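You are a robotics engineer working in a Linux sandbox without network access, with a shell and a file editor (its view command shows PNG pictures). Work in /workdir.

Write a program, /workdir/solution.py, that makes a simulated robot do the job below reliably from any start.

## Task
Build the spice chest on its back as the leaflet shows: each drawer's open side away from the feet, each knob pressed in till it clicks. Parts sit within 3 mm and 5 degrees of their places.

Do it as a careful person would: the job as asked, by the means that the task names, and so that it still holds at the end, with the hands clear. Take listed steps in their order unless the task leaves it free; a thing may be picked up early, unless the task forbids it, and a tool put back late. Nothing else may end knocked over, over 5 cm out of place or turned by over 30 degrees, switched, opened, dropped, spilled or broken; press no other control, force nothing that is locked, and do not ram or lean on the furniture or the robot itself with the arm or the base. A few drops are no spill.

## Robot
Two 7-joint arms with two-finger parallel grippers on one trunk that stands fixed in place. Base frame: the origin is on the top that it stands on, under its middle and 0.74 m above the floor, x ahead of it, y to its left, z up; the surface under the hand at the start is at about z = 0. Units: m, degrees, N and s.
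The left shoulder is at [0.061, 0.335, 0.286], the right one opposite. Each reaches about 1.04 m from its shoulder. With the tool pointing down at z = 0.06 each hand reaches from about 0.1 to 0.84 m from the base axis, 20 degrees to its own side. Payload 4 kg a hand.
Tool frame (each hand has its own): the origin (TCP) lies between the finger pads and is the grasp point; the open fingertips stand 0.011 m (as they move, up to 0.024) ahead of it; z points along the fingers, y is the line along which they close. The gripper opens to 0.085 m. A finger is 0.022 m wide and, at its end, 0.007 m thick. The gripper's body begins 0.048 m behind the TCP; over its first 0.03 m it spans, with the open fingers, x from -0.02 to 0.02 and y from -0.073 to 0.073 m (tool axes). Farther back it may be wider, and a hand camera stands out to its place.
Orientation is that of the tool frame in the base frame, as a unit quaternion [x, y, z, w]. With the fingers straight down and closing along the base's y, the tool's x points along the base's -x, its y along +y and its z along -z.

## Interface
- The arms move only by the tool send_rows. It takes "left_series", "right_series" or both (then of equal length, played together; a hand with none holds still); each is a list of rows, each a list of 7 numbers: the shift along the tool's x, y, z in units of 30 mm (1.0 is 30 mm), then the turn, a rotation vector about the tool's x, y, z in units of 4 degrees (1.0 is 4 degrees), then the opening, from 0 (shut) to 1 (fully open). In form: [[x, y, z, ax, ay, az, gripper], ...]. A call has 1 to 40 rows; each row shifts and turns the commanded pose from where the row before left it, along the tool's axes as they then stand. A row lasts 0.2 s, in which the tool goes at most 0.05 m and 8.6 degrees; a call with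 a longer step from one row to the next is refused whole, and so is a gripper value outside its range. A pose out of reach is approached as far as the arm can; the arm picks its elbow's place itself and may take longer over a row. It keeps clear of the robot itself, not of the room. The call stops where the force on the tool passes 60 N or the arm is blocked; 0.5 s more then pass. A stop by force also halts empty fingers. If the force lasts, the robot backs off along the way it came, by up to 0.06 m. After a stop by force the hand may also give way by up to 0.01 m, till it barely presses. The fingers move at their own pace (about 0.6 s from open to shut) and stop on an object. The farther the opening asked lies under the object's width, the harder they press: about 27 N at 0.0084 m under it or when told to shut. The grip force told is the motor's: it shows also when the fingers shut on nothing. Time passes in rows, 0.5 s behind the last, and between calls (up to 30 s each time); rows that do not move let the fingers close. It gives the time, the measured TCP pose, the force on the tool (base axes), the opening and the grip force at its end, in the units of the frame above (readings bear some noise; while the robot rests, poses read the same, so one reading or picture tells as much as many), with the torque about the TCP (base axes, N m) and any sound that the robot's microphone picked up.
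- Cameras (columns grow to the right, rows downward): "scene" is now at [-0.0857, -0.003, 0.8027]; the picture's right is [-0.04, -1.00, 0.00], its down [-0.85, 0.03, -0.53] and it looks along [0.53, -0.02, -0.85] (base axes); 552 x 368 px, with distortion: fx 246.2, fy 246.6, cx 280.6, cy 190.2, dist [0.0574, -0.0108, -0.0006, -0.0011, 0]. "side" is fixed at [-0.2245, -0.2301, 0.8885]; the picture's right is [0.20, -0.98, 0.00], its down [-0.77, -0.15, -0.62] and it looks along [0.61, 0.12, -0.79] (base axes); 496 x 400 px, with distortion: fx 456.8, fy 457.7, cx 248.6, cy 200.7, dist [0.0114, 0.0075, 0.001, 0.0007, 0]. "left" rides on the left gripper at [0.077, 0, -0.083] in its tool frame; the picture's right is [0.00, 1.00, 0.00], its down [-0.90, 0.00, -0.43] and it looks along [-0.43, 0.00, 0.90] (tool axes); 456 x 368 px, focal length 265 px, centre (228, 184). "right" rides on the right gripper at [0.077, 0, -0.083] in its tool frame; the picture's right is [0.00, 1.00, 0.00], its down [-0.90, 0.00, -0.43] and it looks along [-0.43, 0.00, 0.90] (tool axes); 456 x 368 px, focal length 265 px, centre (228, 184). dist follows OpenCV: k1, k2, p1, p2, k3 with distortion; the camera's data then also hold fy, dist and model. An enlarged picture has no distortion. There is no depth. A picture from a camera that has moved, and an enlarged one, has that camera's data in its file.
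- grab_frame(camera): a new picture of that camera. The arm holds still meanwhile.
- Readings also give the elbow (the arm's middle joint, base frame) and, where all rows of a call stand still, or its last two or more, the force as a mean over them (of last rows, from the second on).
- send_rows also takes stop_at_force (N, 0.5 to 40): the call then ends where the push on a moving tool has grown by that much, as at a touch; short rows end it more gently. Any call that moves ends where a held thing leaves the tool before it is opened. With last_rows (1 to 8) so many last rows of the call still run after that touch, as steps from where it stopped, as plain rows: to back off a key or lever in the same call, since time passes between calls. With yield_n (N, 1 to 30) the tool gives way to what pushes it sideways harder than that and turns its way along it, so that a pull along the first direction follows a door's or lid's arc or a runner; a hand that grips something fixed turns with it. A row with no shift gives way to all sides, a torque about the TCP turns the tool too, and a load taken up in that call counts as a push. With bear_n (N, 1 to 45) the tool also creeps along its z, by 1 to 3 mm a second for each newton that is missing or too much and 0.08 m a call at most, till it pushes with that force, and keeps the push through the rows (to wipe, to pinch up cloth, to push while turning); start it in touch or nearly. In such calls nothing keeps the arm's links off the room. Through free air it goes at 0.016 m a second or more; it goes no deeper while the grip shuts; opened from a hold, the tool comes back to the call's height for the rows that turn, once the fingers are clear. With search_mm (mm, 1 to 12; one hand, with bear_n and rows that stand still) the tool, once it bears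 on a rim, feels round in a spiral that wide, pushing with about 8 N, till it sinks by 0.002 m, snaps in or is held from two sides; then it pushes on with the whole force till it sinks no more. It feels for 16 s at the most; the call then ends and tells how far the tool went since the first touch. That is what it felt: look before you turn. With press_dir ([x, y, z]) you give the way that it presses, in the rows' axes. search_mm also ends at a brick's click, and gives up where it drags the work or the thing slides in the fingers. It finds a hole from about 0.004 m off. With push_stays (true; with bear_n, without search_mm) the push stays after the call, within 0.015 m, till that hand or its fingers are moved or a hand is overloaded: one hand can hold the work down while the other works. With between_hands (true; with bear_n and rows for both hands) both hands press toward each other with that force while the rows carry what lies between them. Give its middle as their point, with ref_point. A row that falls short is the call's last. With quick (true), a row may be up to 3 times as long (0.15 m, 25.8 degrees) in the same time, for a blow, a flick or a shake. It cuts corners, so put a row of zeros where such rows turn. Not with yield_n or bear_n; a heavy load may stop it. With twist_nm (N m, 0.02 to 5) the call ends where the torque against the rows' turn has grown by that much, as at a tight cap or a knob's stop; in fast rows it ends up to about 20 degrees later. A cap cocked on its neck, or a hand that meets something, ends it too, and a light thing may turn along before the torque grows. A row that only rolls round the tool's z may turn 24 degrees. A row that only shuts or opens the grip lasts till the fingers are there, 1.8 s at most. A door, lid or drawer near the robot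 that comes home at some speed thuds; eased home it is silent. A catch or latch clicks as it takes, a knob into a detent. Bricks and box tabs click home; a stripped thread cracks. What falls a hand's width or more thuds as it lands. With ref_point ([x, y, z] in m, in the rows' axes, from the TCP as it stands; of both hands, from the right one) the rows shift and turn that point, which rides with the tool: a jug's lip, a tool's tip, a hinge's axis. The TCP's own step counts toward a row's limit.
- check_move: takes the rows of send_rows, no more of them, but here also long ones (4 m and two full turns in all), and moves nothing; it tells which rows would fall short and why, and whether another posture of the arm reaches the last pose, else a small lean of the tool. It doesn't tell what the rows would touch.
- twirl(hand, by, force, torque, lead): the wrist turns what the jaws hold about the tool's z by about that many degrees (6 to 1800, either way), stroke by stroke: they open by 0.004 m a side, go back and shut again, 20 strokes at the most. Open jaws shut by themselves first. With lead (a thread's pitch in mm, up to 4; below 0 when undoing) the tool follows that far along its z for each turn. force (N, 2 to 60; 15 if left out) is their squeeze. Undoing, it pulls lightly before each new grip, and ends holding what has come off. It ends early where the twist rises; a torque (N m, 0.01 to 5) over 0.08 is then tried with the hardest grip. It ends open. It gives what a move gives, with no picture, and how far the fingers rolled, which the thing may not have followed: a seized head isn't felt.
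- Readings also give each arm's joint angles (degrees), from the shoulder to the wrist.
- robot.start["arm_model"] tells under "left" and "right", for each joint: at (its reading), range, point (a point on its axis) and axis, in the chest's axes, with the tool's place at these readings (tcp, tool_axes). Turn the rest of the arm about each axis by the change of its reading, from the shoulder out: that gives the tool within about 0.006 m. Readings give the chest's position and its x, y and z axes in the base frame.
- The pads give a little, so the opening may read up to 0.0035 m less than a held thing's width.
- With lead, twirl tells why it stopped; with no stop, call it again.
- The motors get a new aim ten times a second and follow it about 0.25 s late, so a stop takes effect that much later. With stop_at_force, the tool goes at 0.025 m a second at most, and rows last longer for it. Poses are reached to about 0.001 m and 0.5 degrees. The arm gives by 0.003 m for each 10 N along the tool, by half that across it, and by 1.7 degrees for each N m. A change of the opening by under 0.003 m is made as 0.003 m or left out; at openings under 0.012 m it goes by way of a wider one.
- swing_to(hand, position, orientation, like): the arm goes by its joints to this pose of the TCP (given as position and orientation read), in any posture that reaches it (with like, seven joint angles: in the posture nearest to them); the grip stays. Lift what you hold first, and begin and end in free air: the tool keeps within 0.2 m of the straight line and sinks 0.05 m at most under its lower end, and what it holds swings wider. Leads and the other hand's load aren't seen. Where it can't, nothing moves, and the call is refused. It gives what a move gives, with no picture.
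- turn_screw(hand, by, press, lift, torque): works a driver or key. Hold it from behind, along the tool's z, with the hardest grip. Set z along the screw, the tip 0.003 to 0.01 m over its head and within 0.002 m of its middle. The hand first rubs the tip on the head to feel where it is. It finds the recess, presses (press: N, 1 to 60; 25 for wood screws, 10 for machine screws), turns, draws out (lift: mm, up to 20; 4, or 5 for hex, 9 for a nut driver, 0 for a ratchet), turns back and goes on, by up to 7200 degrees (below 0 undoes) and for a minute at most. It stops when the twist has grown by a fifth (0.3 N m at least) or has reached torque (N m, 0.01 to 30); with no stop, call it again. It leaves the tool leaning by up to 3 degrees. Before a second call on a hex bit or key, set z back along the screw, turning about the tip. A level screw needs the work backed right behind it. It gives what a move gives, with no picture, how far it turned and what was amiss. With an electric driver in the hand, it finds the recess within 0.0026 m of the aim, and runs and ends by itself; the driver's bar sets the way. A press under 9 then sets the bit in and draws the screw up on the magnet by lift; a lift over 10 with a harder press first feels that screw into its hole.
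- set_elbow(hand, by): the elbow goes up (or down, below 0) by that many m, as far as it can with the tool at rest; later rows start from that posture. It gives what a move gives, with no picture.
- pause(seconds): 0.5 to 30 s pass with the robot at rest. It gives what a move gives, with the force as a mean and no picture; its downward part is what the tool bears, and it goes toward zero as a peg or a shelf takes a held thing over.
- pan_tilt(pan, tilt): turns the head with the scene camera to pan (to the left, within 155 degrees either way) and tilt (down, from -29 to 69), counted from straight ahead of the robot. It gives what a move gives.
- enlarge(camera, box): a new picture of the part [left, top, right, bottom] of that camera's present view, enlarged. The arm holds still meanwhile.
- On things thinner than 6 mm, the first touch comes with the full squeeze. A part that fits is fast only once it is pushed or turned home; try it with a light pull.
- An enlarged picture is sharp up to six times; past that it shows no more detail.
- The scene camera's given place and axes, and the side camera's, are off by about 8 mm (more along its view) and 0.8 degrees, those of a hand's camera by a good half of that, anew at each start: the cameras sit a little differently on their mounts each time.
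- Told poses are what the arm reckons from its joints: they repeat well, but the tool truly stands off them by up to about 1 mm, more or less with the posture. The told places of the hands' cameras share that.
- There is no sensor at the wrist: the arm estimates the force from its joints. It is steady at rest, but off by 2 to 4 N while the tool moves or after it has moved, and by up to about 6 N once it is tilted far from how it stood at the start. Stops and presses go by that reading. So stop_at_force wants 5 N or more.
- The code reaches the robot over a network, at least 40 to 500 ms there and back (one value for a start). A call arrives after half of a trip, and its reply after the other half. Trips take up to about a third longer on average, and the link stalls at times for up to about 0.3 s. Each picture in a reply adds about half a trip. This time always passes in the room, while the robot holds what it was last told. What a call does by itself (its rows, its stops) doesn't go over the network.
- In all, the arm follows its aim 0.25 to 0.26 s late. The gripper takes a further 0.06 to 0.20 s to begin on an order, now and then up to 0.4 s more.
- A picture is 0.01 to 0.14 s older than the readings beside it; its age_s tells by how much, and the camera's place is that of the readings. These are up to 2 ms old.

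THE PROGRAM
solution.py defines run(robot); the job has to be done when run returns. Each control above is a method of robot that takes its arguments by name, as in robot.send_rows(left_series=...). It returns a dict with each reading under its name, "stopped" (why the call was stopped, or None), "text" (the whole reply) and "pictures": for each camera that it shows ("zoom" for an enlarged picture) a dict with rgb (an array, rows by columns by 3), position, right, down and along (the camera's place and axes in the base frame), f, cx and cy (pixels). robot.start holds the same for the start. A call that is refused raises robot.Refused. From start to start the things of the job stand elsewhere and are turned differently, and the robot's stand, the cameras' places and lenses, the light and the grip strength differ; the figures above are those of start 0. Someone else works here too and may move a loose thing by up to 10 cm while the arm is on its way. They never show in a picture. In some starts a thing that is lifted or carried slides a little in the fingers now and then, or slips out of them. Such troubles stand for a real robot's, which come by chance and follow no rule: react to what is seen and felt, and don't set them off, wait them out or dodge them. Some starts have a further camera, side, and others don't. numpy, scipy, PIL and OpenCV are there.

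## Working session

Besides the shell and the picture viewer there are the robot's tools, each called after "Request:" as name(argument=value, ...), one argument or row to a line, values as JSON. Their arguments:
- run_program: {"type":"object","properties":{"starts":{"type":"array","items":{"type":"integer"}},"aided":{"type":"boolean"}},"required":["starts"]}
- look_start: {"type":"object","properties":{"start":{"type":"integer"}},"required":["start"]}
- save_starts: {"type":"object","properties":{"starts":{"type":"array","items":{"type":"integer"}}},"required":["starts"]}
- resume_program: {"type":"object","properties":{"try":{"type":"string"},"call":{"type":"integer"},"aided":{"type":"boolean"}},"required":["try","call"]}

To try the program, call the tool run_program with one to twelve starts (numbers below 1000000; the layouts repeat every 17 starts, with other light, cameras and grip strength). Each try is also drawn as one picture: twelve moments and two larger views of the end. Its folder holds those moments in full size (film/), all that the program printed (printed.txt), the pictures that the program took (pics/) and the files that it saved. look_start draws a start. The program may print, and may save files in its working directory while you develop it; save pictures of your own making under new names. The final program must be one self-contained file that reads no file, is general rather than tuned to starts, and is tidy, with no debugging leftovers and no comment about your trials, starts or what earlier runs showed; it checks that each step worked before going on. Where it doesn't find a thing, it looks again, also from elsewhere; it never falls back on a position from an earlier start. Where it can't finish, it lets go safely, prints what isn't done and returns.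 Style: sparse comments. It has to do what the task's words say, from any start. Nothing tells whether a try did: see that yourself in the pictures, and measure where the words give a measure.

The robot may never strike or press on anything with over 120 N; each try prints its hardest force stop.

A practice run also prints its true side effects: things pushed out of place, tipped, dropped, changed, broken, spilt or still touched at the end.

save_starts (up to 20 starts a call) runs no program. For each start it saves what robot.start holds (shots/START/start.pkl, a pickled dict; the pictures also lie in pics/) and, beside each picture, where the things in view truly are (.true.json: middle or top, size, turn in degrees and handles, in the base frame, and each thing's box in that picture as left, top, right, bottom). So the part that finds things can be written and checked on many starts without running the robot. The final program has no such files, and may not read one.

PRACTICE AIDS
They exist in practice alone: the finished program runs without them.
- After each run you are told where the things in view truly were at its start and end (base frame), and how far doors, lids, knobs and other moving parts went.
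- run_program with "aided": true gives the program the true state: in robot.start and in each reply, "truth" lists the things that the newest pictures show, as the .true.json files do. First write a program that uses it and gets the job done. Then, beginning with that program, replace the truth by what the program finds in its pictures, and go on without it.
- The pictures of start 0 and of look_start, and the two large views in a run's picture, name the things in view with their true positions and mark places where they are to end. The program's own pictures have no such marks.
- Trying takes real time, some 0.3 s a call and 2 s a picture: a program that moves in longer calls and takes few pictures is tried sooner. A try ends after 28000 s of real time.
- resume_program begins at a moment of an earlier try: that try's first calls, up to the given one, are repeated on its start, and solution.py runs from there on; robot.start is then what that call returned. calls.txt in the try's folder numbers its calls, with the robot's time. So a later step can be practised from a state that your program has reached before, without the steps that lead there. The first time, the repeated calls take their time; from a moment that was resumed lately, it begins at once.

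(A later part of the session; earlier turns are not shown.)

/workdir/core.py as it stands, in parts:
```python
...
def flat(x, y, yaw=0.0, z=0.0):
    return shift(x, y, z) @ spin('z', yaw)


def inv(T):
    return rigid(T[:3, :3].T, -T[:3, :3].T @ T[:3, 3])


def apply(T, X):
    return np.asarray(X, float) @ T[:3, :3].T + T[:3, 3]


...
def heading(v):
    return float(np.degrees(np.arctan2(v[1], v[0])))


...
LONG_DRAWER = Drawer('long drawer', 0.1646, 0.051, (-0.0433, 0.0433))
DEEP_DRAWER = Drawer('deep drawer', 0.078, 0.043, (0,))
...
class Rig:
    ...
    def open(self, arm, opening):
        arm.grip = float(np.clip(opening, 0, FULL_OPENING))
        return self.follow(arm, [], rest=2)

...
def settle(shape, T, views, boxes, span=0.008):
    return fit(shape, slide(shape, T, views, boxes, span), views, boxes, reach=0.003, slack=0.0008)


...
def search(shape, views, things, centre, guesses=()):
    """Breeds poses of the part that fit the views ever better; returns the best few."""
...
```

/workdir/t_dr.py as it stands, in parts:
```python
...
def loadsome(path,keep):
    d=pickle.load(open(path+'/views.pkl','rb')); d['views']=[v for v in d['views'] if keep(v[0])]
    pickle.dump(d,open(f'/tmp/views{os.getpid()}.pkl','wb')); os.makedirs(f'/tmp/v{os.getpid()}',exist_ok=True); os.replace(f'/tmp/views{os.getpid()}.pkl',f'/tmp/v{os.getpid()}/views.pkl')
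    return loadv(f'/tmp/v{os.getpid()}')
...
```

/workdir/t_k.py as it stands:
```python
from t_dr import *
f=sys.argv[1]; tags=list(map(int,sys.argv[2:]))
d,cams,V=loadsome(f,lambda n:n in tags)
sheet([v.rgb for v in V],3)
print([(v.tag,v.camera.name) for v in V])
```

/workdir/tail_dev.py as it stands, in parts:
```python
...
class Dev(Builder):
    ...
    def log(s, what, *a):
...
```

Request:
run_program(
  starts=[64,65,66,67,68,69,70,77,79,72],
)

```text
start 64: the program ran to its end; ended at 1869 s after 750 calls; force stops 0; side effects: none; picture: runs/041_start64/film.png
truly, at the start (base frame, m): spice chest carcass middle [0.279, 0.119, 0.047], turned -91.0 degrees; single groove shelf middle [0.335, 0.4, 0.046], turned -89.0 degrees; double groove shelf middle [0.377, 0.4, 0.046], turned -89.0 degrees; wide divider middle [0.293, 0.444, 0.046], turned -89.0 degrees; narrow divider middle [0.294, 0.354, 0.046], turned -89.0 degrees; long drawer box middle [0.275, -0.247, 0.04], turned -59.0 degrees; deep drawer box middle [0.234, -0.044, 0.04], turned 40.0 degrees; deep drawer box middle [0.478, -0.261, 0.04], turned -16.0 degrees; shallow drawer box middle [0.443, -0.06, 0.04], turned 83.0 degrees; shallow drawer box middle [0.444, 0.056, 0.04], turned -58.0 degrees; turned walnut knob middle [0.444, 0.262, 0.008], turned -55.0 degrees; turned walnut knob middle [0.143, 0.234, 0.008], turned 70.0 degrees; turned walnut knob middle [0.152, 0.518, 0.008], turned -143.0 degrees; turned walnut knob middle [0.377, 0.262, 0.008], turned -61.0 degrees; turned walnut knob middle [0.453, 0.394, 0.008], turned -74.0 degrees; turned walnut knob middle [0.243, 0.482, 0.009], turned -125.0 degrees
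truly, at the end (base frame, m): spice chest carcass middle [0.279, 0.119, 0.047], turned -91.0 degrees; single groove shelf middle [0.265, 0.118, 0.046], turned -91.0 degrees; double groove shelf middle [0.317, 0.118, 0.046], turned -91.0 degrees; wide divider middle [0.292, 0.118, 0.046], turned -1.0 degrees; narrow divider middle [0.339, 0.118, 0.046], turned -1.0 degrees; long drawer box middle [0.236, 0.119, 0.046], turned -91.0 degrees; deep drawer box middle [0.292, 0.162, 0.046], turned -91.0 degrees; deep drawer box middle [0.291, 0.075, 0.046], turned -91.0 degrees; shallow drawer box middle [0.339, 0.074, 0.046], turned -91.0 degrees; shallow drawer box middle [0.34, 0.161, 0.046], turned -91.0 degrees; turned walnut knob middle [0.292, 0.162, 0.093], turned 89.0 degrees; turned walnut knob middle [0.236, 0.163, 0.093], turned -1.0 degrees; turned walnut knob middle [0.339, 0.074, 0.093], turned -60.0 degrees; turned walnut knob middle [0.235, 0.076, 0.093], turned -75.0 degrees; turned walnut knob middle [0.291, 0.075, 0.093], turned -68.0 degrees; turned walnut knob middle [0.34, 0.161, 0.093], turned -42.0 degrees
clock 1868.9 calls 750 pictures 140 MB 266

start 65: the program ran to its end; ended at 1422 s after 669 calls; force stops 0; side effects: none; picture: runs/041_start65/film.png
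truly, at the start (base frame, m): spice chest carcass middle [0.28, 0.235, 0.047], turned -89.0 degrees; single groove shelf middle [0.339, 0.481, 0.046], turned -86.0 degrees; double groove shelf middle [0.381, 0.483, 0.046], turned -86.0 degrees; wide divider middle [0.294, 0.523, 0.046], turned -86.0 degrees; narrow divider middle [0.3, 0.433, 0.046], turned -86.0 degrees; long drawer box middle [0.209, 0.01, 0.04], turned 93.0 degrees; deep drawer box middle [0.301, -0.075, 0.04], turned -44.0 degrees; deep drawer box middle [0.318, -0.219, 0.04], turned 92.0 degrees; shallow drawer box middle [0.456, 0.123, 0.04], turned 54.0 degrees; shallow drawer box middle [0.429, -0.136, 0.04], turned -109.0 degrees; turned walnut knob middle [0.2, 0.386, 0.008], turned -67.0 degrees; turned walnut knob middle [0.127, 0.204, 0.008], turned -59.0 degrees; turned walnut knob middle [0.171, 0.61, 0.008], turned 18.0 degrees; turned walnut knob middle [0.46, 0.389, 0.008], turned 167.0 degrees; turned walnut knob middle [0.075, 0.518, 0.008], turned -179.0 degrees; turned walnut knob middle [0.512, 0.316, 0.008], turned 16.0 degrees
truly, at the end (base frame, m): spice chest carcass middle [0.28, 0.234, 0.047], turned -89.0 degrees; single groove shelf middle [0.267, 0.234, 0.046], turned -89.0 degrees; double groove shelf middle [0.319, 0.235, 0.046], turned -89.0 degrees; wide divider middle [0.293, 0.235, 0.046], turned 0.0 degrees; narrow divider middle [0.341, 0.235, 0.046], turned 1.0 degrees; long drawer box middle [0.237, 0.234, 0.046], turned -89.0 degrees; deep drawer box middle [0.293, 0.278, 0.046], turned -90.0 degrees; deep drawer box middle [0.294, 0.191, 0.046], turned -89.0 degrees; shallow drawer box middle [0.341, 0.278, 0.046], turned -89.0 degrees; shallow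 drawer box middle [0.341, 0.192, 0.046], turned -89.0 degrees; turned walnut knob middle [0.236, 0.277, 0.093], turned -31.0 degrees; turned walnut knob middle [0.237, 0.19, 0.093], turned -59.0 degrees; turned walnut knob middle [0.342, 0.192, 0.093], turned -29.0 degrees; turned walnut knob middle [0.293, 0.278, 0.093], turned -24.0 degrees; turned walnut knob middle [0.341, 0.278, 0.093], turned -29.0 degrees; turned walnut knob middle [0.294, 0.191, 0.093], turned -44.0 degrees
clock 1421.5 calls 669 pictures 124 MB 214

start 66: the program ran to its end; ended at 1537 s after 696 calls; force stops 0; side effects: none; picture: runs/041_start66/film.png
truly, at the start (base frame, m): spice chest carcass middle [0.293, 0.227, 0.047], turned -90.0 degrees; single groove shelf middle [0.315, 0.507, 0.046], turned -90.0 degrees; double groove shelf middle [0.357, 0.507, 0.046], turned -90.0 degrees; wide divider middle [0.273, 0.552, 0.046], turned -90.0 degrees; narrow divider middle [0.273, 0.462, 0.046], turned -90.0 degrees; long drawer box middle [0.16, -0.058, 0.04], turned -101.0 degrees; deep drawer box middle [0.343, 0.02, 0.04], turned 113.0 degrees; deep drawer box middle [0.313, -0.089, 0.04], turned 40.0 degrees; shallow drawer box middle [0.468, 0.238, 0.04], turned -159.0 degrees; shallow drawer box middle [0.5, -0.129, 0.04], turned 148.0 degrees; turned walnut knob middle [0.133, 0.417, 0.008], turned 39.0 degrees; turned walnut knob middle [0.493, 0.327, 0.008], turned 17.0 degrees; turned walnut knob middle [0.198, 0.369, 0.008], turned 41.0 degrees; turned walnut knob middle [0.428, 0.444, 0.008], turned -12.0 degrees; turned walnut knob middle [0.193, 0.424, 0.008], turned 168.0 degrees; turned walnut knob middle [0.14, 0.16, 0.008], turned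 83.0 degrees
truly, at the end (base frame, m): spice chest carcass middle [0.294, 0.227, 0.047], turned -90.0 degrees; single groove shelf middle [0.28, 0.227, 0.046], turned -90.0 degrees; double groove shelf middle [0.332, 0.227, 0.046], turned -90.0 degrees; wide divider middle [0.306, 0.227, 0.046], turned -1.0 degrees; narrow divider middle [0.354, 0.227, 0.046], turned 0.0 degrees; long drawer box middle [0.25, 0.227, 0.046], turned -90.0 degrees; deep drawer box middle [0.307, 0.271, 0.046], turned -90.0 degrees; deep drawer box middle [0.306, 0.184, 0.046], turned -90.0 degrees; shallow drawer box middle [0.355, 0.27, 0.046], turned -90.0 degrees; shallow drawer box middle [0.354, 0.184, 0.046], turned -90.0 degrees; turned walnut knob middle [0.354, 0.184, 0.093], turned 119.0 degrees; turned walnut knob middle [0.306, 0.184, 0.093], turned -45.0 degrees; turned walnut knob middle [0.25, 0.271, 0.093], turned -30.0 degrees; turned walnut knob middle [0.355, 0.27, 0.093], turned -46.0 degrees; turned walnut knob middle [0.307, 0.271, 0.093], turned -16.0 degrees; turned walnut knob middle [0.25, 0.184, 0.093], turned -45.0 degrees
clock 1536.4 calls 696 pictures 124 MB 214

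start 67: the program ran to its end; ended at 1492 s after 690 calls; force stops 0; side effects: none; picture: runs/041_start67/film.png
truly, at the start (base frame, m): spice chest carcass middle [0.296, 0.23, 0.047], turned -90.0 degrees; single groove shelf middle [0.355, 0.494, 0.046], turned -93.0 degrees; double groove shelf middle [0.397, 0.492, 0.046], turned -93.0 degrees; wide divider middle [0.316, 0.541, 0.046], turned -93.0 degrees; narrow divider middle [0.311, 0.451, 0.046], turned -93.0 degrees; long drawer box middle [0.235, -0.077, 0.04], turned -105.0 degrees; deep drawer box middle [0.408, 0.061, 0.04], turned 140.0 degrees; deep drawer box middle [0.45, -0.058, 0.04], turned -133.0 degrees; shallow drawer box middle [0.131, 0.07, 0.04], turned 35.0 degrees; shallow drawer box middle [0.361, -0.214, 0.04], turned 80.0 degrees; turned walnut knob middle [0.211, 0.413, 0.008], turned -171.0 degrees; turned walnut knob middle [0.127, 0.487, 0.008], turned 60.0 degrees; turned walnut knob middle [0.451, 0.406, 0.008], turned -177.0 degrees; turned walnut knob middle [0.15, 0.224, 0.008], turned -22.0 degrees; turned walnut knob middle [0.416, 0.359, 0.008], turned 149.0 degrees; shelf rack middle [0.355, 0.494, 0.01], turned -93.0 degrees
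truly, at the end (base frame, m): spice chest carcass middle [0.296, 0.23, 0.047], turned -90.0 degrees; single groove shelf middle [0.283, 0.23, 0.046], turned -90.0 degrees; double groove shelf middle [0.335, 0.23, 0.046], turned -90.0 degrees; wide divider middle [0.309, 0.23, 0.046], turned 0.0 degrees; narrow divider middle [0.357, 0.23, 0.046], turned 0.0 degrees; long drawer box middle [0.253, 0.23, 0.046], turned -90.0 degrees; deep drawer box middle [0.308, 0.274, 0.046], turned -90.0 degrees; deep drawer box middle [0.309, 0.187, 0.046], turned -90.0 degrees; shallow drawer box middle [0.356, 0.273, 0.046], turned -90.0 degrees; shallow drawer box middle [0.357, 0.187, 0.046], turned -90.0 degrees; turned walnut knob middle [0.309, 0.187, 0.093], turned 9.0 degrees; turned walnut knob middle [0.357, 0.187, 0.093], turned 149.0 degrees; turned walnut knob middle [0.356, 0.273, 0.093], turned -29.0 degrees; turned walnut knob middle [0.253, 0.187, 0.093], turned 0.0 degrees; turned walnut knob middle [0.253, 0.274, 0.093], turned -32.0 degrees; turned walnut knob middle [0.308, 0.274, 0.093], turned -30.0 degrees
clock 1491.8 calls 690 pictures 125 MB 222

start 68: the program ran to its end; ended at 1810 s after 709 calls; force stops 0; side effects: none; picture: runs/041_start68/film.png
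truly, at the start (base frame, m): spice chest carcass middle [0.444, 0.035, 0.047], turned 84.0 degrees; single groove shelf middle [0.176, 0.049, 0.046], turned 5.0 degrees; double groove shelf middle [0.172, 0.091, 0.046], turned 5.0 degrees; wide divider middle [0.135, 0.003, 0.046], turned 5.0 degrees; narrow divider middle [0.225, 0.012, 0.046], turned 5.0 degrees; long drawer box middle [0.807, 0.195, 0.04], turned -110.0 degrees; deep drawer box middle [0.681, -0.026, 0.04], turned 61.0 degrees; deep drawer box middle [0.819, -0.051, 0.04], turned 167.0 degrees; shallow drawer box middle [0.641, 0.07, 0.04], turned -178.0 degrees; shallow drawer box middle [0.655, -0.161, 0.04], turned -10.0 degrees; turned walnut knob middle [0.327, -0.124, 0.008], turned -148.0 degrees; turned walnut knob middle [0.136, -0.179, 0.008], turned -98.0 degrees; turned walnut knob middle [0.404, -0.197, 0.008], turned -27.0 degrees; turned walnut knob middle [0.286, -0.066, 0.008], turned -134.0 degrees; turned walnut knob middle [0.222, 0.157, 0.008], turned -122.0 degrees; turned walnut knob middle [0.096, -0.159, 0.008], turned -6.0 degrees
truly, at the end (base frame, m): spice chest carcass middle [0.444, 0.035, 0.047], turned 84.0 degrees; single groove shelf middle [0.457, 0.034, 0.046], turned 84.0 degrees; double groove shelf middle [0.406, 0.04, 0.046], turned 84.0 degrees; wide divider middle [0.431, 0.037, 0.046], turned -6.0 degrees; narrow divider middle [0.384, 0.042, 0.046], turned -5.0 degrees; long drawer box middle [0.487, 0.031, 0.046], turned 84.0 degrees; deep drawer box middle [0.427, -0.006, 0.046], turned 84.0 degrees; deep drawer box middle [0.436, 0.08, 0.046], turned 84.0 degrees; shallow drawer box middle [0.379, -0.002, 0.046], turned 84.0 degrees;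 shallow drawer box middle [0.388, 0.085, 0.046], turned 84.0 degrees; turned walnut knob middle [0.483, -0.012, 0.093], turned -95.0 degrees; turned walnut knob middle [0.379, -0.002, 0.093], turned 9.0 degrees; turned walnut knob middle [0.427, -0.006, 0.093], turned -7.0 degrees; turned walnut knob middle [0.491, 0.074, 0.093], turned -37.0 degrees; turned walnut knob middle [0.436, 0.08, 0.093], turned -35.0 degrees; turned walnut knob middle [0.388, 0.085, 0.093], turned -51.0 degrees
clock 1809.4 calls 709 pictures 120 MB 303

start 69: the program ran to its end; ended at 1291 s after 654 calls; force stops 0; side effects: none; picture: runs/041_start69/film.png
truly, at the start (base frame, m): spice chest carcass middle [0.47, -0.004, 0.047], turned 0.0 degrees; single groove shelf middle [0.182, 0.079, 0.046], turned -15.0 degrees; double groove shelf middle [0.193, 0.12, 0.046], turned -15.0 degrees; wide divider middle [0.128, 0.05, 0.046], turned -15.0 degrees; narrow divider middle [0.215, 0.027, 0.046], turned -15.0 degrees; long drawer box middle [0.696, -0.022, 0.04], turned -59.0 degrees; deep drawer box middle [0.851, -0.115, 0.04], turned 149.0 degrees; deep drawer box middle [0.726, -0.234, 0.04], turned -102.0 degrees; shallow drawer box middle [0.431, -0.217, 0.04], turned -96.0 degrees; shallow drawer box middle [0.884, 0.048, 0.04], turned -76.0 degrees; turned walnut knob middle [0.335, 0.092, 0.008], turned -139.0 degrees; turned walnut knob middle [0.362, -0.19, 0.008], turned -152.0 degrees; turned walnut knob middle [0.108, -0.088, 0.008], turned -152.0 degrees; turned walnut knob middle [0.305, -0.065, 0.009], turned 157.0 degrees; turned walnut knob middle [0.32, -0.153, 0.008], turned 38.0 degrees; turned walnut knob middle [0.273, -0.216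, 0.008], turned -130.0 degrees
truly, at the end (base frame, m): spice chest carcass middle [0.471, -0.005, 0.047], turned 0.0 degrees; single groove shelf middle [0.471, -0.018, 0.046], turned 0.0 degrees; double groove shelf middle [0.471, 0.034, 0.046], turned 0.0 degrees; wide divider middle [0.471, 0.007, 0.046], turned -90.0 degrees; narrow divider middle [0.471, 0.056, 0.046], turned -90.0 degrees; long drawer box middle [0.471, -0.048, 0.046], turned 0.0 degrees; deep drawer box middle [0.515, 0.008, 0.046], turned 0.0 degrees; deep drawer box middle [0.427, 0.008, 0.046], turned 0.0 degrees; shallow drawer box middle [0.427, 0.056, 0.046], turned 0.0 degrees; shallow drawer box middle [0.515, 0.056, 0.046], turned 0.0 degrees; turned walnut knob middle [0.427, 0.008, 0.093], turned -24.0 degrees; turned walnut knob middle [0.515, -0.048, 0.093], turned 90.0 degrees; turned walnut knob middle [0.515, 0.056, 0.093], turned 90.0 degrees; turned walnut knob middle [0.428, -0.048, 0.093], turned -90.0 degrees; turned walnut knob middle [0.515, 0.008, 0.093], turned -38.0 degrees; turned walnut knob middle [0.427, 0.056, 0.093], turned -30.0 degrees
clock 1291.4 calls 654 pictures 129 MB 215

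start 70: the program ran to its end; ended at 1671 s after 767 calls; force stops 0; side effects: none; picture: runs/041_start70/film.png
truly, at the start (base frame, m): spice chest carcass middle [0.207, 0.16, 0.047], turned 7.0 degrees; single groove shelf middle [0.435, 0.497, 0.046], turned -82.0 degrees; double groove shelf middle [0.477, 0.502, 0.046], turned -82.0 degrees; wide divider middle [0.387, 0.536, 0.046], turned -82.0 degrees; narrow divider middle [0.399, 0.447, 0.046], turned -82.0 degrees; long drawer box middle [0.175, -0.058, 0.04], turned -104.0 degrees; deep drawer box middle [0.41, 0.113, 0.04], turned 93.0 degrees; deep drawer box middle [0.288, -0.04, 0.04], turned -69.0 degrees; shallow drawer box middle [0.438, -0.05, 0.04], turned 11.0 degrees; shallow drawer box middle [0.375, -0.21, 0.04], turned -78.0 degrees; turned walnut knob middle [0.157, 0.543, 0.008], turned 94.0 degrees; turned walnut knob middle [0.239, 0.361, 0.008], turned -5.0 degrees; turned walnut knob middle [0.385, 0.303, 0.008], turned -56.0 degrees; turned walnut knob middle [0.105, 0.511, 0.008], turned 74.0 degrees; turned walnut knob middle [0.122, 0.423, 0.008], turned -37.0 degrees; turned walnut knob middle [0.377, 0.357, 0.008], turned 131.0 degrees
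truly, at the end (base frame, m): spice chest carcass middle [0.207, 0.16, 0.047], turned 7.0 degrees; single groove shelf middle [0.209, 0.147, 0.046], turned 7.0 degrees; double groove shelf middle [0.202, 0.198, 0.046], turned 7.0 degrees; wide divider middle [0.205, 0.172, 0.046], turned -83.0 degrees; narrow divider middle [0.199, 0.22, 0.046], turned -83.0 degrees; long drawer box middle [0.212, 0.118, 0.046], turned 7.0 degrees; deep drawer box middle [0.248, 0.178, 0.046], turned 7.0 degrees; deep drawer box middle [0.163, 0.167, 0.046], turned 7.0 degrees; shallow drawer box middle [0.156, 0.215, 0.046], turned 7.0 degrees; shallow drawer box middle [0.242, 0.226, 0.046], turned 7.0 degrees; turned walnut knob middle [0.242, 0.226, 0.093], turned -41.0 degrees; turned walnut knob middle [0.169, 0.112, 0.093], turned -83.0 degrees; turned walnut knob middle [0.255, 0.123, 0.093], turned 53.0 degrees; turned walnut knob middle [0.156, 0.215, 0.093], turned -70.0 degrees; turned walnut knob middle [0.163, 0.167, 0.093], turned 37.0 degrees; turned walnut knob middle [0.248, 0.178, 0.093], turned -52.0 degrees
clock 1671.2 calls 767 pictures 136 MB 214

start 77: the program ran to its end; ended at 1432 s after 696 calls; force stops 0; side effects: none; picture: runs/041_start77/film.png
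truly, at the start (base frame, m): spice chest carcass middle [0.564, -0.091, 0.047], turned 93.0 degrees; single groove shelf middle [0.258, -0.028, 0.046], turned -1.0 degrees; double groove shelf middle [0.259, 0.014, 0.046], turned -1.0 degrees; wide divider middle [0.212, -0.069, 0.046], turned -1.0 degrees; narrow divider middle [0.302, -0.07, 0.046], turned -1.0 degrees; long drawer box middle [0.754, -0.159, 0.04], turned -94.0 degrees; deep drawer box middle [0.409, 0.097, 0.04], turned 177.0 degrees; deep drawer box middle [0.896, -0.094, 0.04], turned -35.0 degrees; shallow drawer box middle [0.747, 0.004, 0.04], turned 132.0 degrees; shallow drawer box middle [0.889, 0.082, 0.04], turned 102.0 degrees; turned walnut knob middle [0.36, -0.146, 0.008], turned -149.0 degrees; turned walnut knob middle [0.386, -0.26, 0.008], turned -53.0 degrees; turned walnut knob middle [0.373, -0.196, 0.008], turned -30.0 degrees; turned walnut knob middle [0.406, -0.238, 0.008], turned 86.0 degrees; turned walnut knob middle [0.381, 0.046, 0.008], turned 95.0 degrees; turned walnut knob middle [0.607, -0.252, 0.008], turned 121.0 degrees
truly, at the end (base frame, m): spice chest carcass middle [0.564, -0.091, 0.047], turned 93.0 degrees; single groove shelf middle [0.578, -0.09, 0.046], turned 93.0 degrees; double groove shelf middle [0.526, -0.093, 0.046], turned 93.0 degrees; wide divider middle [0.552, -0.091, 0.046], turned 3.0 degrees; narrow divider middle [0.503, -0.094, 0.046], turned 2.0 degrees; long drawer box middle [0.608, -0.089, 0.046], turned 93.0 degrees; deep drawer box middle [0.554, -0.134, 0.046], turned 93.0 degrees; deep drawer box middle [0.55, -0.047, 0.046], turned 93.0 degrees; shallow drawer box middle [0.506, -0.137, 0.046], turned 93.0 degrees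; shallow drawer box middle [0.501, -0.051, 0.046], turned 93.0 degrees; turned walnut knob middle [0.55, -0.047, 0.093], turned 78.0 degrees; turned walnut knob middle [0.501, -0.051, 0.093], turned 15.0 degrees; turned walnut knob middle [0.506, -0.137, 0.093], turned -162.0 degrees; turned walnut knob middle [0.554, -0.134, 0.093], turned -13.0 degrees; turned walnut knob middle [0.606, -0.046, 0.093], turned 47.0 degrees; turned walnut knob middle [0.61, -0.132, 0.093], turned 78.0 degrees
clock 1431.8 calls 696 pictures 125 MB 204

start 79: the program ran to its end; ended at 1557 s after 691 calls; force stops 0; side effects: none; picture: runs/041_start79/film.png
truly, at the start (base frame, m): spice chest carcass middle [0.474, -0.12, 0.047], turned -90.0 degrees; single groove shelf middle [0.241, -0.026, 0.046], turned 3.0 degrees; double groove shelf middle [0.239, 0.016, 0.046], turned 3.0 degrees; wide divider middle [0.199, -0.07, 0.046], turned 3.0 degrees; narrow divider middle [0.289, -0.065, 0.046], turned 3.0 degrees; long drawer box middle [0.667, -0.269, 0.04], turned -107.0 degrees; deep drawer box middle [0.793, -0.153, 0.04], turned -63.0 degrees; deep drawer box middle [0.685, -0.101, 0.04], turned -31.0 degrees; shallow drawer box middle [0.72, 0.037, 0.04], turned 83.0 degrees; shallow drawer box middle [0.866, 0.053, 0.04], turned -104.0 degrees; turned walnut knob middle [0.281, -0.205, 0.008], turned -164.0 degrees; turned walnut knob middle [0.407, 0.079, 0.008], turned -161.0 degrees; turned walnut knob middle [0.558, 0.091, 0.008], turned -32.0 degrees; turned walnut knob middle [0.158, -0.16, 0.008], turned 26.0 degrees; turned walnut knob middle [0.204, -0.24, 0.008], turned -81.0 degrees; turned walnut knob middle [0.182, 0.08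, 0.008], turned -1.0 degrees
truly, at the end (base frame, m): spice chest carcass middle [0.474, -0.119, 0.047], turned -90.0 degrees; single groove shelf middle [0.46, -0.119, 0.046], turned -90.0 degrees; double groove shelf middle [0.513, -0.12, 0.046], turned 90.0 degrees; wide divider middle [0.486, -0.119, 0.046], turned 180.0 degrees; narrow divider middle [0.535, -0.12, 0.046], turned 180.0 degrees; long drawer box middle [0.431, -0.119, 0.046], turned -90.0 degrees; deep drawer box middle [0.486, -0.163, 0.046], turned -90.0 degrees; deep drawer box middle [0.487, -0.076, 0.046], turned -90.0 degrees; shallow drawer box middle [0.535, -0.077, 0.046], turned -90.0 degrees; shallow drawer box middle [0.534, -0.164, 0.046], turned -90.0 degrees; turned walnut knob middle [0.535, -0.077, 0.093], turned -105.0 degrees; turned walnut knob middle [0.431, -0.075, 0.093], turned 15.0 degrees; turned walnut knob middle [0.487, -0.076, 0.093], turned -120.0 degrees; turned walnut knob middle [0.534, -0.164, 0.093], turned -165.0 degrees; turned walnut knob middle [0.431, -0.162, 0.093], turned -149.0 degrees; turned walnut knob middle [0.486, -0.163, 0.093], turned 31.0 degrees
clock 1556.6 calls 691 pictures 127 MB 1009

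start 72: the program ran to its end; ended at 1229 s after 616 calls; force stops 0; side effects: none; picture: runs/041_start72/film.png
truly, at the start (base frame, m): spice chest carcass middle [0.296, 0.23, 0.047], turned -90.0 degrees; single groove shelf middle [0.321, 0.496, 0.046], turned -92.0 degrees; double groove shelf middle [0.363, 0.494, 0.046], turned -92.0 degrees; wide divider middle [0.281, 0.542, 0.046], turned -92.0 degrees; narrow divider middle [0.277, 0.453, 0.046], turned -92.0 degrees; long drawer box middle [0.135, 0.012, 0.04], turned -72.0 degrees; deep drawer box middle [0.296, 0.003, 0.04], turned -23.0 degrees; deep drawer box middle [0.51, 0.034, 0.04], turned 14.0 degrees; shallow drawer box middle [0.444, 0.18, 0.04], turned -111.0 degrees; shallow drawer box middle [0.522, -0.121, 0.04], turned 31.0 degrees; turned walnut knob middle [0.187, 0.632, 0.008], turned -50.0 degrees; turned walnut knob middle [0.437, 0.445, 0.008], turned 98.0 degrees; turned walnut knob middle [0.176, 0.312, 0.008], turned -45.0 degrees; turned walnut knob middle [0.094, 0.397, 0.008], turned -158.0 degrees; turned walnut knob middle [0.124, 0.511, 0.008], turned 171.0 degrees; turned walnut knob middle [0.121, 0.593, 0.008], turned 121.0 degrees
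truly, at the end (base frame, m): spice chest carcass middle [0.296, 0.23, 0.047], turned -90.0 degrees; single groove shelf middle [0.282, 0.23, 0.046], turned -90.0 degrees; double groove shelf middle [0.334, 0.23, 0.046], turned -90.0 degrees; wide divider middle [0.308, 0.23, 0.046], turned 0.0 degrees; narrow divider middle [0.357, 0.23, 0.046], turned 0.0 degrees; long drawer box middle [0.252, 0.23, 0.046], turned -90.0 degrees; deep drawer box middle [0.308, 0.273, 0.046], turned -90.0 degrees; deep drawer box middle [0.308, 0.186, 0.046], turned -90.0 degrees; shallow drawer box middle [0.356, 0.273, 0.046], turned -90.0 degrees; shallow drawer box middle [0.356, 0.186, 0.046], turned -90.0 degrees; turned walnut knob middle [0.356, 0.186, 0.093], turned -44.0 degrees; turned walnut knob middle [0.308, 0.273, 0.093], turned -44.0 degrees; turned walnut knob middle [0.252, 0.273, 0.093], turned -33.0 degrees; turned walnut knob middle [0.252, 0.186, 0.093], turned -45.0 degrees; turned walnut knob middle [0.308, 0.186, 0.093], turned -45.0 degrees; turned walnut knob middle [0.356, 0.273, 0.093], turned -30.0 degrees
clock 1229.4 calls 616 pictures 116 MB 205
```

```bash
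cd /workdir && ./br.sh 041_start{64,65,66,67,68,69,70,77,79,72} | grep -v "stopover $" | cut -c1-170; cat runs/041_start79/printed.txt | tail -3
```

```text
== 041_start64
  call 79 send_rows heard: thud stopped in row 7 (left hand): the held thing left the tool
79/0 TROUBLE a single groove shelf slipped out of the left hand
92/0 review [0.34 0.4  0.16] single groove shelf
92/0 seek single groove shelf ([335.0, 400.0, 46.0], 91, 0) 0.8351 0.0 3.5294
92/0 seek knob ([362.0, 224.0, 28.0], -13, 25) 0.3546
92/0 seek knob ([355.0, 231.0, 50.0], -93, 46) 0.302
92/0 seek knob ([371.0, 224.0, 66.0], 49, 42) 0.3299
92/0 seek knob ([365.0, 231.0, 82.0], -92, 75) 0.2125
92/0 seek knob ([351.0, 236.0, 57.0], 89, 8) 0.1335
92/0 seek knob ([453.0, 394.0, 8.0], -131, 77) 0.9859
92/0 seek knob ([353.0, 225.0, 77.0], 68, 102) 0.1372
92/0 seek knob ([206.0, 221.0, 23.0], 56, 22) 0.3127
  call 136 send_rows heard: thud stopped in row 7 (left hand): the held thing left the tool
136/1 TROUBLE a double groove shelf slipped out of the left hand
151/1 review [0.38 0.4  0.16] double groove shelf
151/1 seek double groove shelf ([343.0, 400.0, 24.0], 91, 90) 0.8849 0.0 4.8382
151/1 seek knob ([306.0, 448.0, 33.0], -44, 61) 0.424
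151/1 seek knob ([302.0, 362.0, 32.0], -41, 66) 0.5187
151/1 seek knob ([540.0, 302.0, 31.0], 31, 57) 0.5334
151/1 seek knob ([306.0, 442.0, 49.0], -178, 22) 0.3705
151/1 seek knob ([370.0, 223.0, 17.0], -128, 39) 0.4673
151/1 seek knob ([541.0, 288.0, 25.0], 30, 60) 0.5831
151/1 seek knob ([208.0, 218.0, 29.0], 64, 11) 0.3903
151/1 seek knob ([307.0, 358.0, 56.0], -11, 35) 0.3271
151/1 plan double groove shelf left 5.8432 1.0  meeting
435/7 home 0.988 [ 0.24 -0.48 -1.74  0.02  0.63  0.07]
472/9 TROUBLE the right hand did not get hold of a knob
497/9 review [0.14 0.23 0.01] knob
497/9 seek knob ([134.0, 226.0, 8.0], 81, 75) 0.9752
last [744 1851s] thumb [ 0.9  -0.37 -0.42] [0.1 0.6 1.4] snap
== 041_start65
379/8 home 0.9277 [-0.42  0.09 -2.72 -0.01 -0.86 -0.07]
553/13 TROUBLE a knob slipped out of the left hand
570/13 review [0.08 0.52 0.12] knob
570/13 seek knob ([66.0, 507.0, 6.0], -30, 75) 0.7046
593/13 down -0.5025 [-0.8 -0.5  0. ]
last [661 1399s] thumb [0.6  0.87 0.02] [-5.2 -6.2 21.6] snap
== 041_start66
171/2 down -4.3714 [-0.2 -0.2 -0.2]
297/5 home 0.9302 [ 0.16  0.26 -2.07 -0.01  0.54 -0.05]
305/6 sight 0.172 1.0 [-10.96 -11.64   0.    -0.     0.     4.98]
305/6 TROUBLE a deep drawer is not where it was
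319/6 review [ 0.31 -0.09  0.04] deep drawer
319/6 block 0.0 None
last [688 1513s] thumb [0.12 0.78 0.31] [-2.6 -3.4 18.1] snap
== 041_start67
340/7 home 1.0 [ 0.35 -0.61 -1.81  0.02  0.79  0.29]
517/12 sight 0.9758 0.1429 [-0.07  1.54  0.56 -0.2  -0.44  0.85]
585/13 TROUBLE the left hand did not get hold of a knob
600/13 review [0.45 0.41 0.01] knob
600/13 seek knob ([570.0, 307.0, 107.0], 162, 121) 0.5026
600/13 seek knob ([451.0, 406.0, 8.0], -30, 76) 0.9923
last [682 1468s] thumb [ 0.64  1.34 -0.52] [-1.1 -5.2 16.2] snap
== 041_start68
330/6 hold 1 0.8926 [ 1.27  0.12 -6.82  0.08 -0.09 -0.04] 0.4867
396/8 home 1.0 [-0.24 -0.06 -3.8   0.   -0.75 -0.07]
last [703 1791s] thumb [ 0.86 -0.86  0.51] [0.4 0.9 1. ] snap
== 041_start69
96/0 down -5.3858 [-0.2 -0.2 -0.7]
264/5 TROUBLE the right hand did not get hold of a deep drawer
280/5 review [ 0.73 -0.23  0.04] deep drawer
280/5 block 0.0 None
452/9 sight 1.0 0.0 [ -1.74   8.04   5.64 -46.09   0.42  -9.85]
last [646 1271s] thumb [1.3  1.39 0.08] [-4.7 -2.1 16.7] snap
== 041_start70
126/1 hold 2 0.8436 [ 1.16 -0.24 -6.19 -0.32 -0.83 -0.21] 0.5304
401/9 TROUBLE a knob slipped out of the right hand
419/9 review [ 0.43 -0.06  0.05] knob
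419/9 block 0.0 None
419/9 seek knob ([407.0, -20.0, 16.0], -19, 150) 0.9106
433/9 TROUBLE a knob slipped out of the right hand
450/9 review [ 0.38 -0.02  0.03] knob
450/9 block 0.0 None
450/9 seek knob ([365.0, -33.0, 8.0], 6, 76) 0.9758
  call 641 send_rows heard: thud stopped in row 11 (left hand): the held thing left the tool
641/13 TROUBLE a knob slipped out of the left hand
662/13 review [ 0.44 -0.03  0.21] knob
662/13 block 0.0 None
662/13 seek knob ([275.0, 69.0, 53.0], -35, 141) 0.2039
662/13 seek knob ([270.0, 65.0, 80.0], -40, 18) 0.1546
662/13 seek knob ([266.0, 75.0, 14.0], -87, 64) 0.3794
662/13 seek knob ([277.0, 63.0, 98.0], -176, 58) 0.2651
662/13 seek knob ([277.0, 70.0, 77.0], -100, 140) 0.2048
last [759 1648s] thumb [0.76 1.48 0.72] [-1.9 -3.6 19.8] snap
== 041_start77
272/5 hold 1 0.7125 [-2.9   0.66 -4.7   0.05 -0.72  0.48] 0.5467
345/7 TROUBLE a shallow drawer slipped out of the left hand
368/7 review [0.75 0.   0.12] shallow drawer
368/7 block 0.0 None
396/7 chest 0.6709 [563.23 -91.88   0.28] 92.5049
426/8 home 0.6265 [-0.38 -0.58 -0.09  0.06 -0.3   0.02]
565/11 sight 0.9902 0.0 [-0.63  5.09  0.21 -4.24  0.54 -0.83]
last [688 1411s] thumb [ 1.63 -0.31 -0.46] [-3.7  0.9 16.5] snap
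== 041_start79
570/13 review [ 0.16 -0.23  0.01] knob
570/13 seek knob ([149.0, -212.0, 8.0], 58, 75) 0.8847
570/13 seek knob ([287.0, -207.0, 2.0], 73, 22) 0.6901
570/13 seek knob ([336.0, -162.0, 95.0], 77, 55) 0.3428
last [683 1534s] thumb [ 2.09 -1.05 -0.18] [-1.7  4.1 16.3] snap
== 041_start72
343/7 home 0.9518 [ 0.34  0.07 -2.08 -0.    0.68 -0.05]
367/8 home 0.8795 [-0.2  -0.06 -2.53  0.   -0.49 -0.06]
last [611 1216s] thumb [1.36 0.18 0.14] [0.7 0.1 3.2] snap
clock 1556.6 calls 691 pictures 127 MB 1009
```

```bash
cd /workdir && for p in "64 472" "67 585" "69 264" "70 401" "70 433" "65 553"; do set -- $p; echo "== $p"; grep -B7 "^\[$2 .*TROUBLE" runs/041_start$1/log.txt | cut -c1-230; done
```

```text
== 64 472
[462 1172s] chest 1.0 [279.39 119.31   0.21] -90.5431
[462 1172s] home 0.8511 [ 0.24 -0.39 -1.03  0.01  0.07 -0.01]
[462 1172s] step 9
[462 1172s] plan knob right 6.4284 1.0 stopover 
[467 1188s] sight 0.984 0.0 [ 0.27  1.12  0.07 -1.32 -2.36 -0.96]
[468 1190s] near 0 [ 0.36 -0.22  0.65] [-0.16 -0.06 -0.13]
[470 1195s] grip 0.0136 0.0277 [-0.17  0.39  0.32 -0.16 -0.06 -0.13]
[472 1198s] TROUBLE the right hand did not get hold of a knob
== 67 585
[568 1221s] thumb [0.19 2.75 0.48] [-0.2 -3.3 20. ] snap
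[570 1223s] step 13
[570 1223s] plan knob left 0.0 1.0  
[581 1256s] sight 0.9849 0.0 [-0.64  0.47  0.51 -0.55 -0.77  0.51]
[582 1258s] near 0 [-0.26 -0.32 -0.24] [ 0.21 -0.12  0.11]
  call 583 send_rows stopped in row 2 (left hand): the force on the tool changed by as much as was asked; the commanded pose now lies on the row's line, as far along as the tool got
[583 1259s] grip 0.034 0.02 [ -0.49  -0.16 -34.79   0.39  -0.19   0.08]
[585 1262s] TROUBLE the left hand did not get hold of a knob
== 69 264
[242 500s] step 5
[249 517s] hollow deep drawer 1 1.0 0.0125
[249 517s] plan deep drawer right 0.0 1.0  
[260 550s] sight 1.0 0.0 [-0.4   1.05  0.16  0.02 -0.02  0.18]
[261 552s] near 0 [ 0.3  -0.28 -0.41] [-0.11 -0.25 -0.07]
  call 262 send_rows stopped in row 9 (right hand): the force on the tool changed by as much as was asked; the commanded pose now lies on the row's line, as far along as the tool got
[262 554s] grip 0.0633 0.043 [ -0.55  -1.56 -11.81   0.46  -0.22  -0.07]
[264 557s] TROUBLE the right hand did not get hold of a deep drawer
== 70 401
[376 812s] grip 0.0192 0.02 [ 0.63 -0.14 -0.18 -0.08 -0.03 -0.11]
[383 829s] set down [ 1.45 -0.8  -0.43] [-0.6  1.5  4.5]
[385 833s] plan knob right 0.0 1.0  
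[396 864s] sight 0.9697 0.0 [-0.34  1.17 -1.59  0.08  0.97  0.03]
[398 867s] near 1 [0.4  0.37 0.03] [ 0.14 -0.11  0.32]
[400 871s] grip 0.0192 0.02 [-0.57  0.04 -0.14 -0.25 -0.04 -0.07]
  call 401 send_rows stopped in row 4 (right hand): the held thing left the tool
[401 872s] TROUBLE a knob slipped out of the right hand
== 70 433
[419 906s] block 0.0 None
[419 906s] seek knob ([407.0, -20.0, 16.0], -19, 150) 0.9106
[419 906s] plan knob right 0.0 1.0 stopover 
[424 921s] sight 1.0 0.0 [ 0.18 -0.03  0.52 -0.59  3.69 -0.  ]
[425 922s] near 0 [-0.5  -0.14 -0.22] [-0.19 -0.12 -0.17]
[427 926s] grip 0.02 0.02 [-0.97  0.62 -0.14  0.12  0.08  0.28]
  call 433 send_rows stopped in row 9 (right hand): the held thing left the tool
[433 940s] TROUBLE a knob slipped out of the right hand
== 65 553
[540 1149s] thumb [ 0.74 -0.71 -0.59] [ 0.4 -0.1  2. ] snap
[541 1151s] step 13
[541 1151s] plan knob left 0.0 1.0  
[548 1168s] sight 1.0 0.0 [-1.21 -1.34  1.05 -0.15  1.05  0.25]
[549 1170s] near 0 [-0.51 -0.02 -0.04] [-0.11 -0.17 -0.08]
[551 1174s] grip 0.019 0.02 [-0.25 -0.09 -0.31 -0.2  -0.22 -0.12]
  call 553 send_rows stopped in row 3 (left hand): the held thing left the tool
[553 1177s] TROUBLE a knob slipped out of the left hand
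```

```bash
cd /workdir && python3 - <<'E'
import glob,re
n=0
for f in sorted(glob.glob('runs/0[2-9][0-9]_start*/log.txt')):
    for l in open(f):
        m=re.search(r'set down \[(.*?)\]',l)
        if m:
            n+=1; v=[float(x) for x in m.group(1).split()]
            if v[2]>2.5: print(f[5:-8],l.strip())
print(n)
n=0
for f in sorted(glob.glob('runs/0[2-9][0-9]_start*/log.txt')):
    for l in open(f):
        m=re.search(r'\] grip (\S+) (\S+) \[(.*?)\]',l)
        if m:
            n+=1; v=[float(x) for x in m.group(3).split()]
            if v[2]<-3: print(f[5:-8],l.strip())
print(n)
E
```

```text
029_start42 [338 838s] set down [0.57 0.1  6.32] [-0.5 -1.2  1.1]
035_start49 [214 426s] set down [ 0.84 -1.56 15.07] [-2.5  0.7 -0.2]
035_start51 [235 486s] set down [ 0.08 -0.64  2.62] [-1.9 -0.2  0.8]
041_start68 [231 599s] set down [0.28 0.76 3.22] [-0.6  0.3  1.1]
226
021_start8 [385 728s] grip 0.0411 0.0277 [ -0.3   -0.56 -15.37  -0.29  -0.07   0.04]
021_start8 [413 786s] grip 0.0385 0.0241 [  0.3    0.15 -26.89   0.13  -0.08  -0.13]
024_start10 [372 894s] grip 0.0384 0.0241 [ 0.58 -0.17 -3.85 -0.04 -0.01  0.03]
025_start15 [510 1169s] grip 0.0418 0.0277 [-0.17 -0.93 -9.48  0.1  -0.17 -0.19]
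025_start16 [698 1614s] grip 0.0425 0.0277 [  0.12  -0.73 -17.22   0.     0.09   0.05]
025_start16 [725 1678s] grip 0.0451 0.0309 [ -0.43  -0.4  -16.45   0.21   0.13  -0.16]
025_start16 [770 1795s] grip 0.0451 0.0309 [  0.5    0.53 -13.2   -0.18  -0.18   0.26]
025_start16 [795 1858s] grip 0.0344 0.02 [  0.43   0.69 -15.74  -0.13   0.05  -0.05]
025_start16 [822 1920s] grip 0.0344 0.02 [ -0.22  -0.59 -16.34   0.03  -0.05   0.26]
025_start16 [847 1976s] grip 0.0385 0.0241 [  0.43  -0.05 -20.8    0.25   0.04  -0.12]
026_start19 [459 989s] grip 0.0633 0.043 [ -0.33  -0.29 -10.67   0.12  -0.23   0.27]
026_start28 [733 1457s] grip 0.0464 0.032 [ -0.28  -0.67 -13.37   0.01  -0.12  -0.25]
035_start44 [422 902s] grip 0.0383 0.0241 [-0.31 -0.58 -5.61  0.08  0.09  0.09]
035_start44 [663 1433s] grip 0.034 0.02 [  0.66   0.12 -12.16   0.24  -0.34   0.06]
035_start45 [595 1181s] grip 0.0449 0.0309 [ -0.55   1.1  -13.21  -0.38   0.14   0.36]
039_start60 [232 524s] grip 0.0713 0.051 [ -0.64   0.19 -11.47  -0.33   0.05   0.22]
039_start61 [403 868s] grip 0.0378 0.0241 [ 0.5   0.47 -4.69  0.21  0.05 -0.28]
041_start67 [583 1259s] grip 0.034 0.02 [ -0.49  -0.16 -34.79   0.39  -0.19   0.08]
041_start69 [262 554s] grip 0.0633 0.043 [ -0.55  -1.56 -11.81   0.46  -0.22  -0.07]
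1236
```

```bash
cd /workdir && grep -A12 "^\[264 .*TROUBLE" runs/041_start69/log.txt | cut -c1-200; grep -A12 "^\[232 .*grip" runs/039_start60/log.txt | cut -c1-200; python3 t_k.py runs/041_start69 260 268 272 2>&1 | tail -2; sed -n 255,266p runs/041_start69/calls.txt | cut -c1-200
```

```text
[264 557s] TROUBLE the right hand did not get hold of a deep drawer
[280 585s] review [ 0.73 -0.23  0.04] deep drawer
[280 585s] retrace deep drawer 0.9289 True
[280 585s] block 0.0 None
[283 591s] hollow deep drawer 1 1.0 0.0128
[283 591s] plan deep drawer right 1.0 1.0  
[290 608s] sight 1.0 0.0 [-0.66 -0.63  0.08  0.01  0.    0.09]
[291 610s] near 0 [ 0.16 -0.05  0.6 ] [-0.21  0.12  0.09]
[293 614s] grip 0.0427 0.043 [-0.74 -0.38  0.38  0.43  0.04  0.01]
[299 624s] chest 0.9752 [471.37  -4.46   0.65] 0.2296
[299 624s] hold 1 0.7616 [ 0.98  0.    0.11  0.03 -0.22 -0.07] 0.7616
[302 627s] chest 0.9444 [471.3   -4.22   0.68] 0.2522
[302 627s] hold 1 0.7682 [ 0.27  0.22  0.14 -0.07 -0.16  0.  ] 0.7682
[232 524s] grip 0.0713 0.051 [ -0.64   0.19 -11.47  -0.33   0.05   0.22]
[234 527s] TROUBLE the right hand did not get hold of a long drawer
[253 569s] review [ 0.75 -0.16  0.04] long drawer
[253 569s] retrace carcass 0.9662 True
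[253 569s] retrace deep drawer 0.9412 True
[253 569s] retrace shallow drawer 0.9622 True
[253 569s] block 0.0 None
[256 579s] hollow long drawer 1 1.0 0.0202
[256 579s] plan long drawer right 0.0 1.0  
[263 598s] sight 1.0 0.0 [ 0.14  0.12 -0.24  0.01  0.   -0.07]
[264 600s] near 0 [-0.13 -0.23 -0.23] [0.25 0.06 0.06]
[266 605s] grip 0.0508 0.051 [-0.21 -0.37  0.07  0.   -0.01  0.06]
[278 639s] chest 1.0 [564.68 -91.23  -0.09] 92.4751
[(260, 'right')]
255 537.9 s swing_to
256 541.9 s send_rows
257 545.7 s send_rows
258 549.5 s send_rows
259 550.3 s send_rows
260 550.4 s enlarge
261 551.7 s send_rows
262 554.2 s send_rows
263 555.2 s send_rows
264 556.6 s send_rows
265 558.4 s send_rows
266 561.3 s send_rows
```

```bash
cd /workdir && python3 t_k.py runs/041_start69 260 290 2>&1 | tail -2; grep -B8 "^\[459 .*grip" runs/026_start19/log.txt | cut -c1-200; grep -B6 "^\[232 .*grip" runs/039_start60/log.txt | cut -c1-200
```

```text
[(260, 'right'), (290, 'right')]
[439 930s] home 0.8328 [-0.15  0.26 -0.57 -0.01  0.17 -0.01]
[440 930s] done long drawer box [-0.4  -0.88 40.  ] 0.0 0
[440 930s] step 5
[447 952s] hollow deep drawer 1 0.8678 0.016
[447 952s] plan deep drawer right 0.0 1.0  
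[457 984s] sight 0.875 0.0 [ 0.51  0.32 -0.06 -0.    0.01 -0.56]
[458 987s] near 0 [ 0.37 -0.43  0.43] [ 0.19 -0.13  0.27]
  call 459 send_rows stopped in row 9 (right hand): the force on the tool changed by as much as was asked; the commanded pose now lies on the row's line, as far along as the tool got
[459 989s] grip 0.0633 0.043 [ -0.33  -0.29 -10.67   0.12  -0.23   0.27]
[211 464s] step 4
[218 482s] hollow long drawer -1 1.0 0.0119
[218 482s] plan long drawer right 1.0 1.0  
[230 520s] sight 0.9837 0.0 [ 0.72 -1.59 -0.38  0.    0.    0.14]
[231 521s] near 0 [ 0.16 -0.43 -0.27] [-0.25 -0.2   0.29]
  call 232 send_rows stopped in row 9 (right hand): the force on the tool changed by as much as was asked; the commanded pose now lies on the row's line, as far along as the tool got
[232 524s] grip 0.0713 0.051 [ -0.64   0.19 -11.47  -0.33   0.05   0.22]
```

View /tmp/m.png

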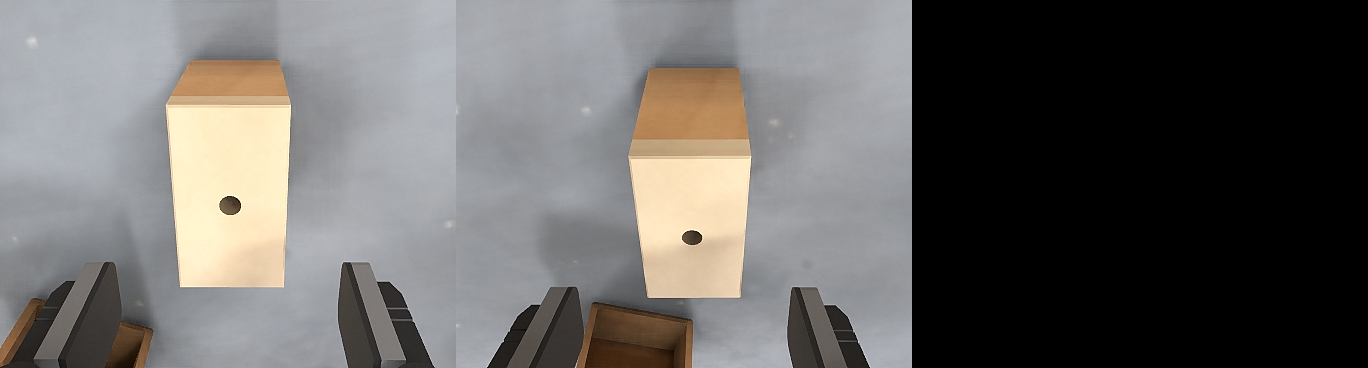

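```bash
cd /workdir && export OPENBLAS_NUM_THREADS=1 && cat > t_tmp2.py <<'E'
from t_dr import *
np.set_printoptions(suppress=True,precision=2,linewidth=200)
for f,tags,sh,xy in (('runs/041_start69',(260,290),DEEP_DRAWER,(0.726,-0.234,-102)),('runs/039_start60',(230,263),LONG_DRAWER,(0.754,-0.159,-94))):
    d,cams,V=loadsome(f,lambda n:n in tags)
    for v in V:
        T,s=settle(sh,flat(*xy),[v],[],0.02); print(f,v.tag,T[:3,3]*1000,heading(T[:3,0]),s,apply(inv(v.tool),apply(T,(0,0,0.08)))*1000)
E
python3 t_tmp2.py; ls runs/041_start69/film
```

```text
runs/041_start69 260 [ 726.75 -233.99    0.08] -101.51033057518924 1.0 [ 0.91 -1.94 64.56]
runs/041_start69 290 [ 721.83 -252.36    0.  ] -104.30327513665979 0.2676767676767677 [-9.22 44.78 67.75]
runs/039_start60 230 [ 753.07 -160.24   -0.4 ] -93.99321218070206 1.0 [-2.31  3.36 67.34]
runs/039_start60 263 [ 731.98 -133.96   -0.03] -94.54002182522919 0.44041450777202074 [-86.39  -0.62  64.85]
00_0s.png
01_51s.png
02_94s.png
03_137s.png
04_202s.png
05_288s.png
06_450s.png
07_623s.png
08_811s.png
09_948s.png
10_1109s.png
11_1291s.png
```

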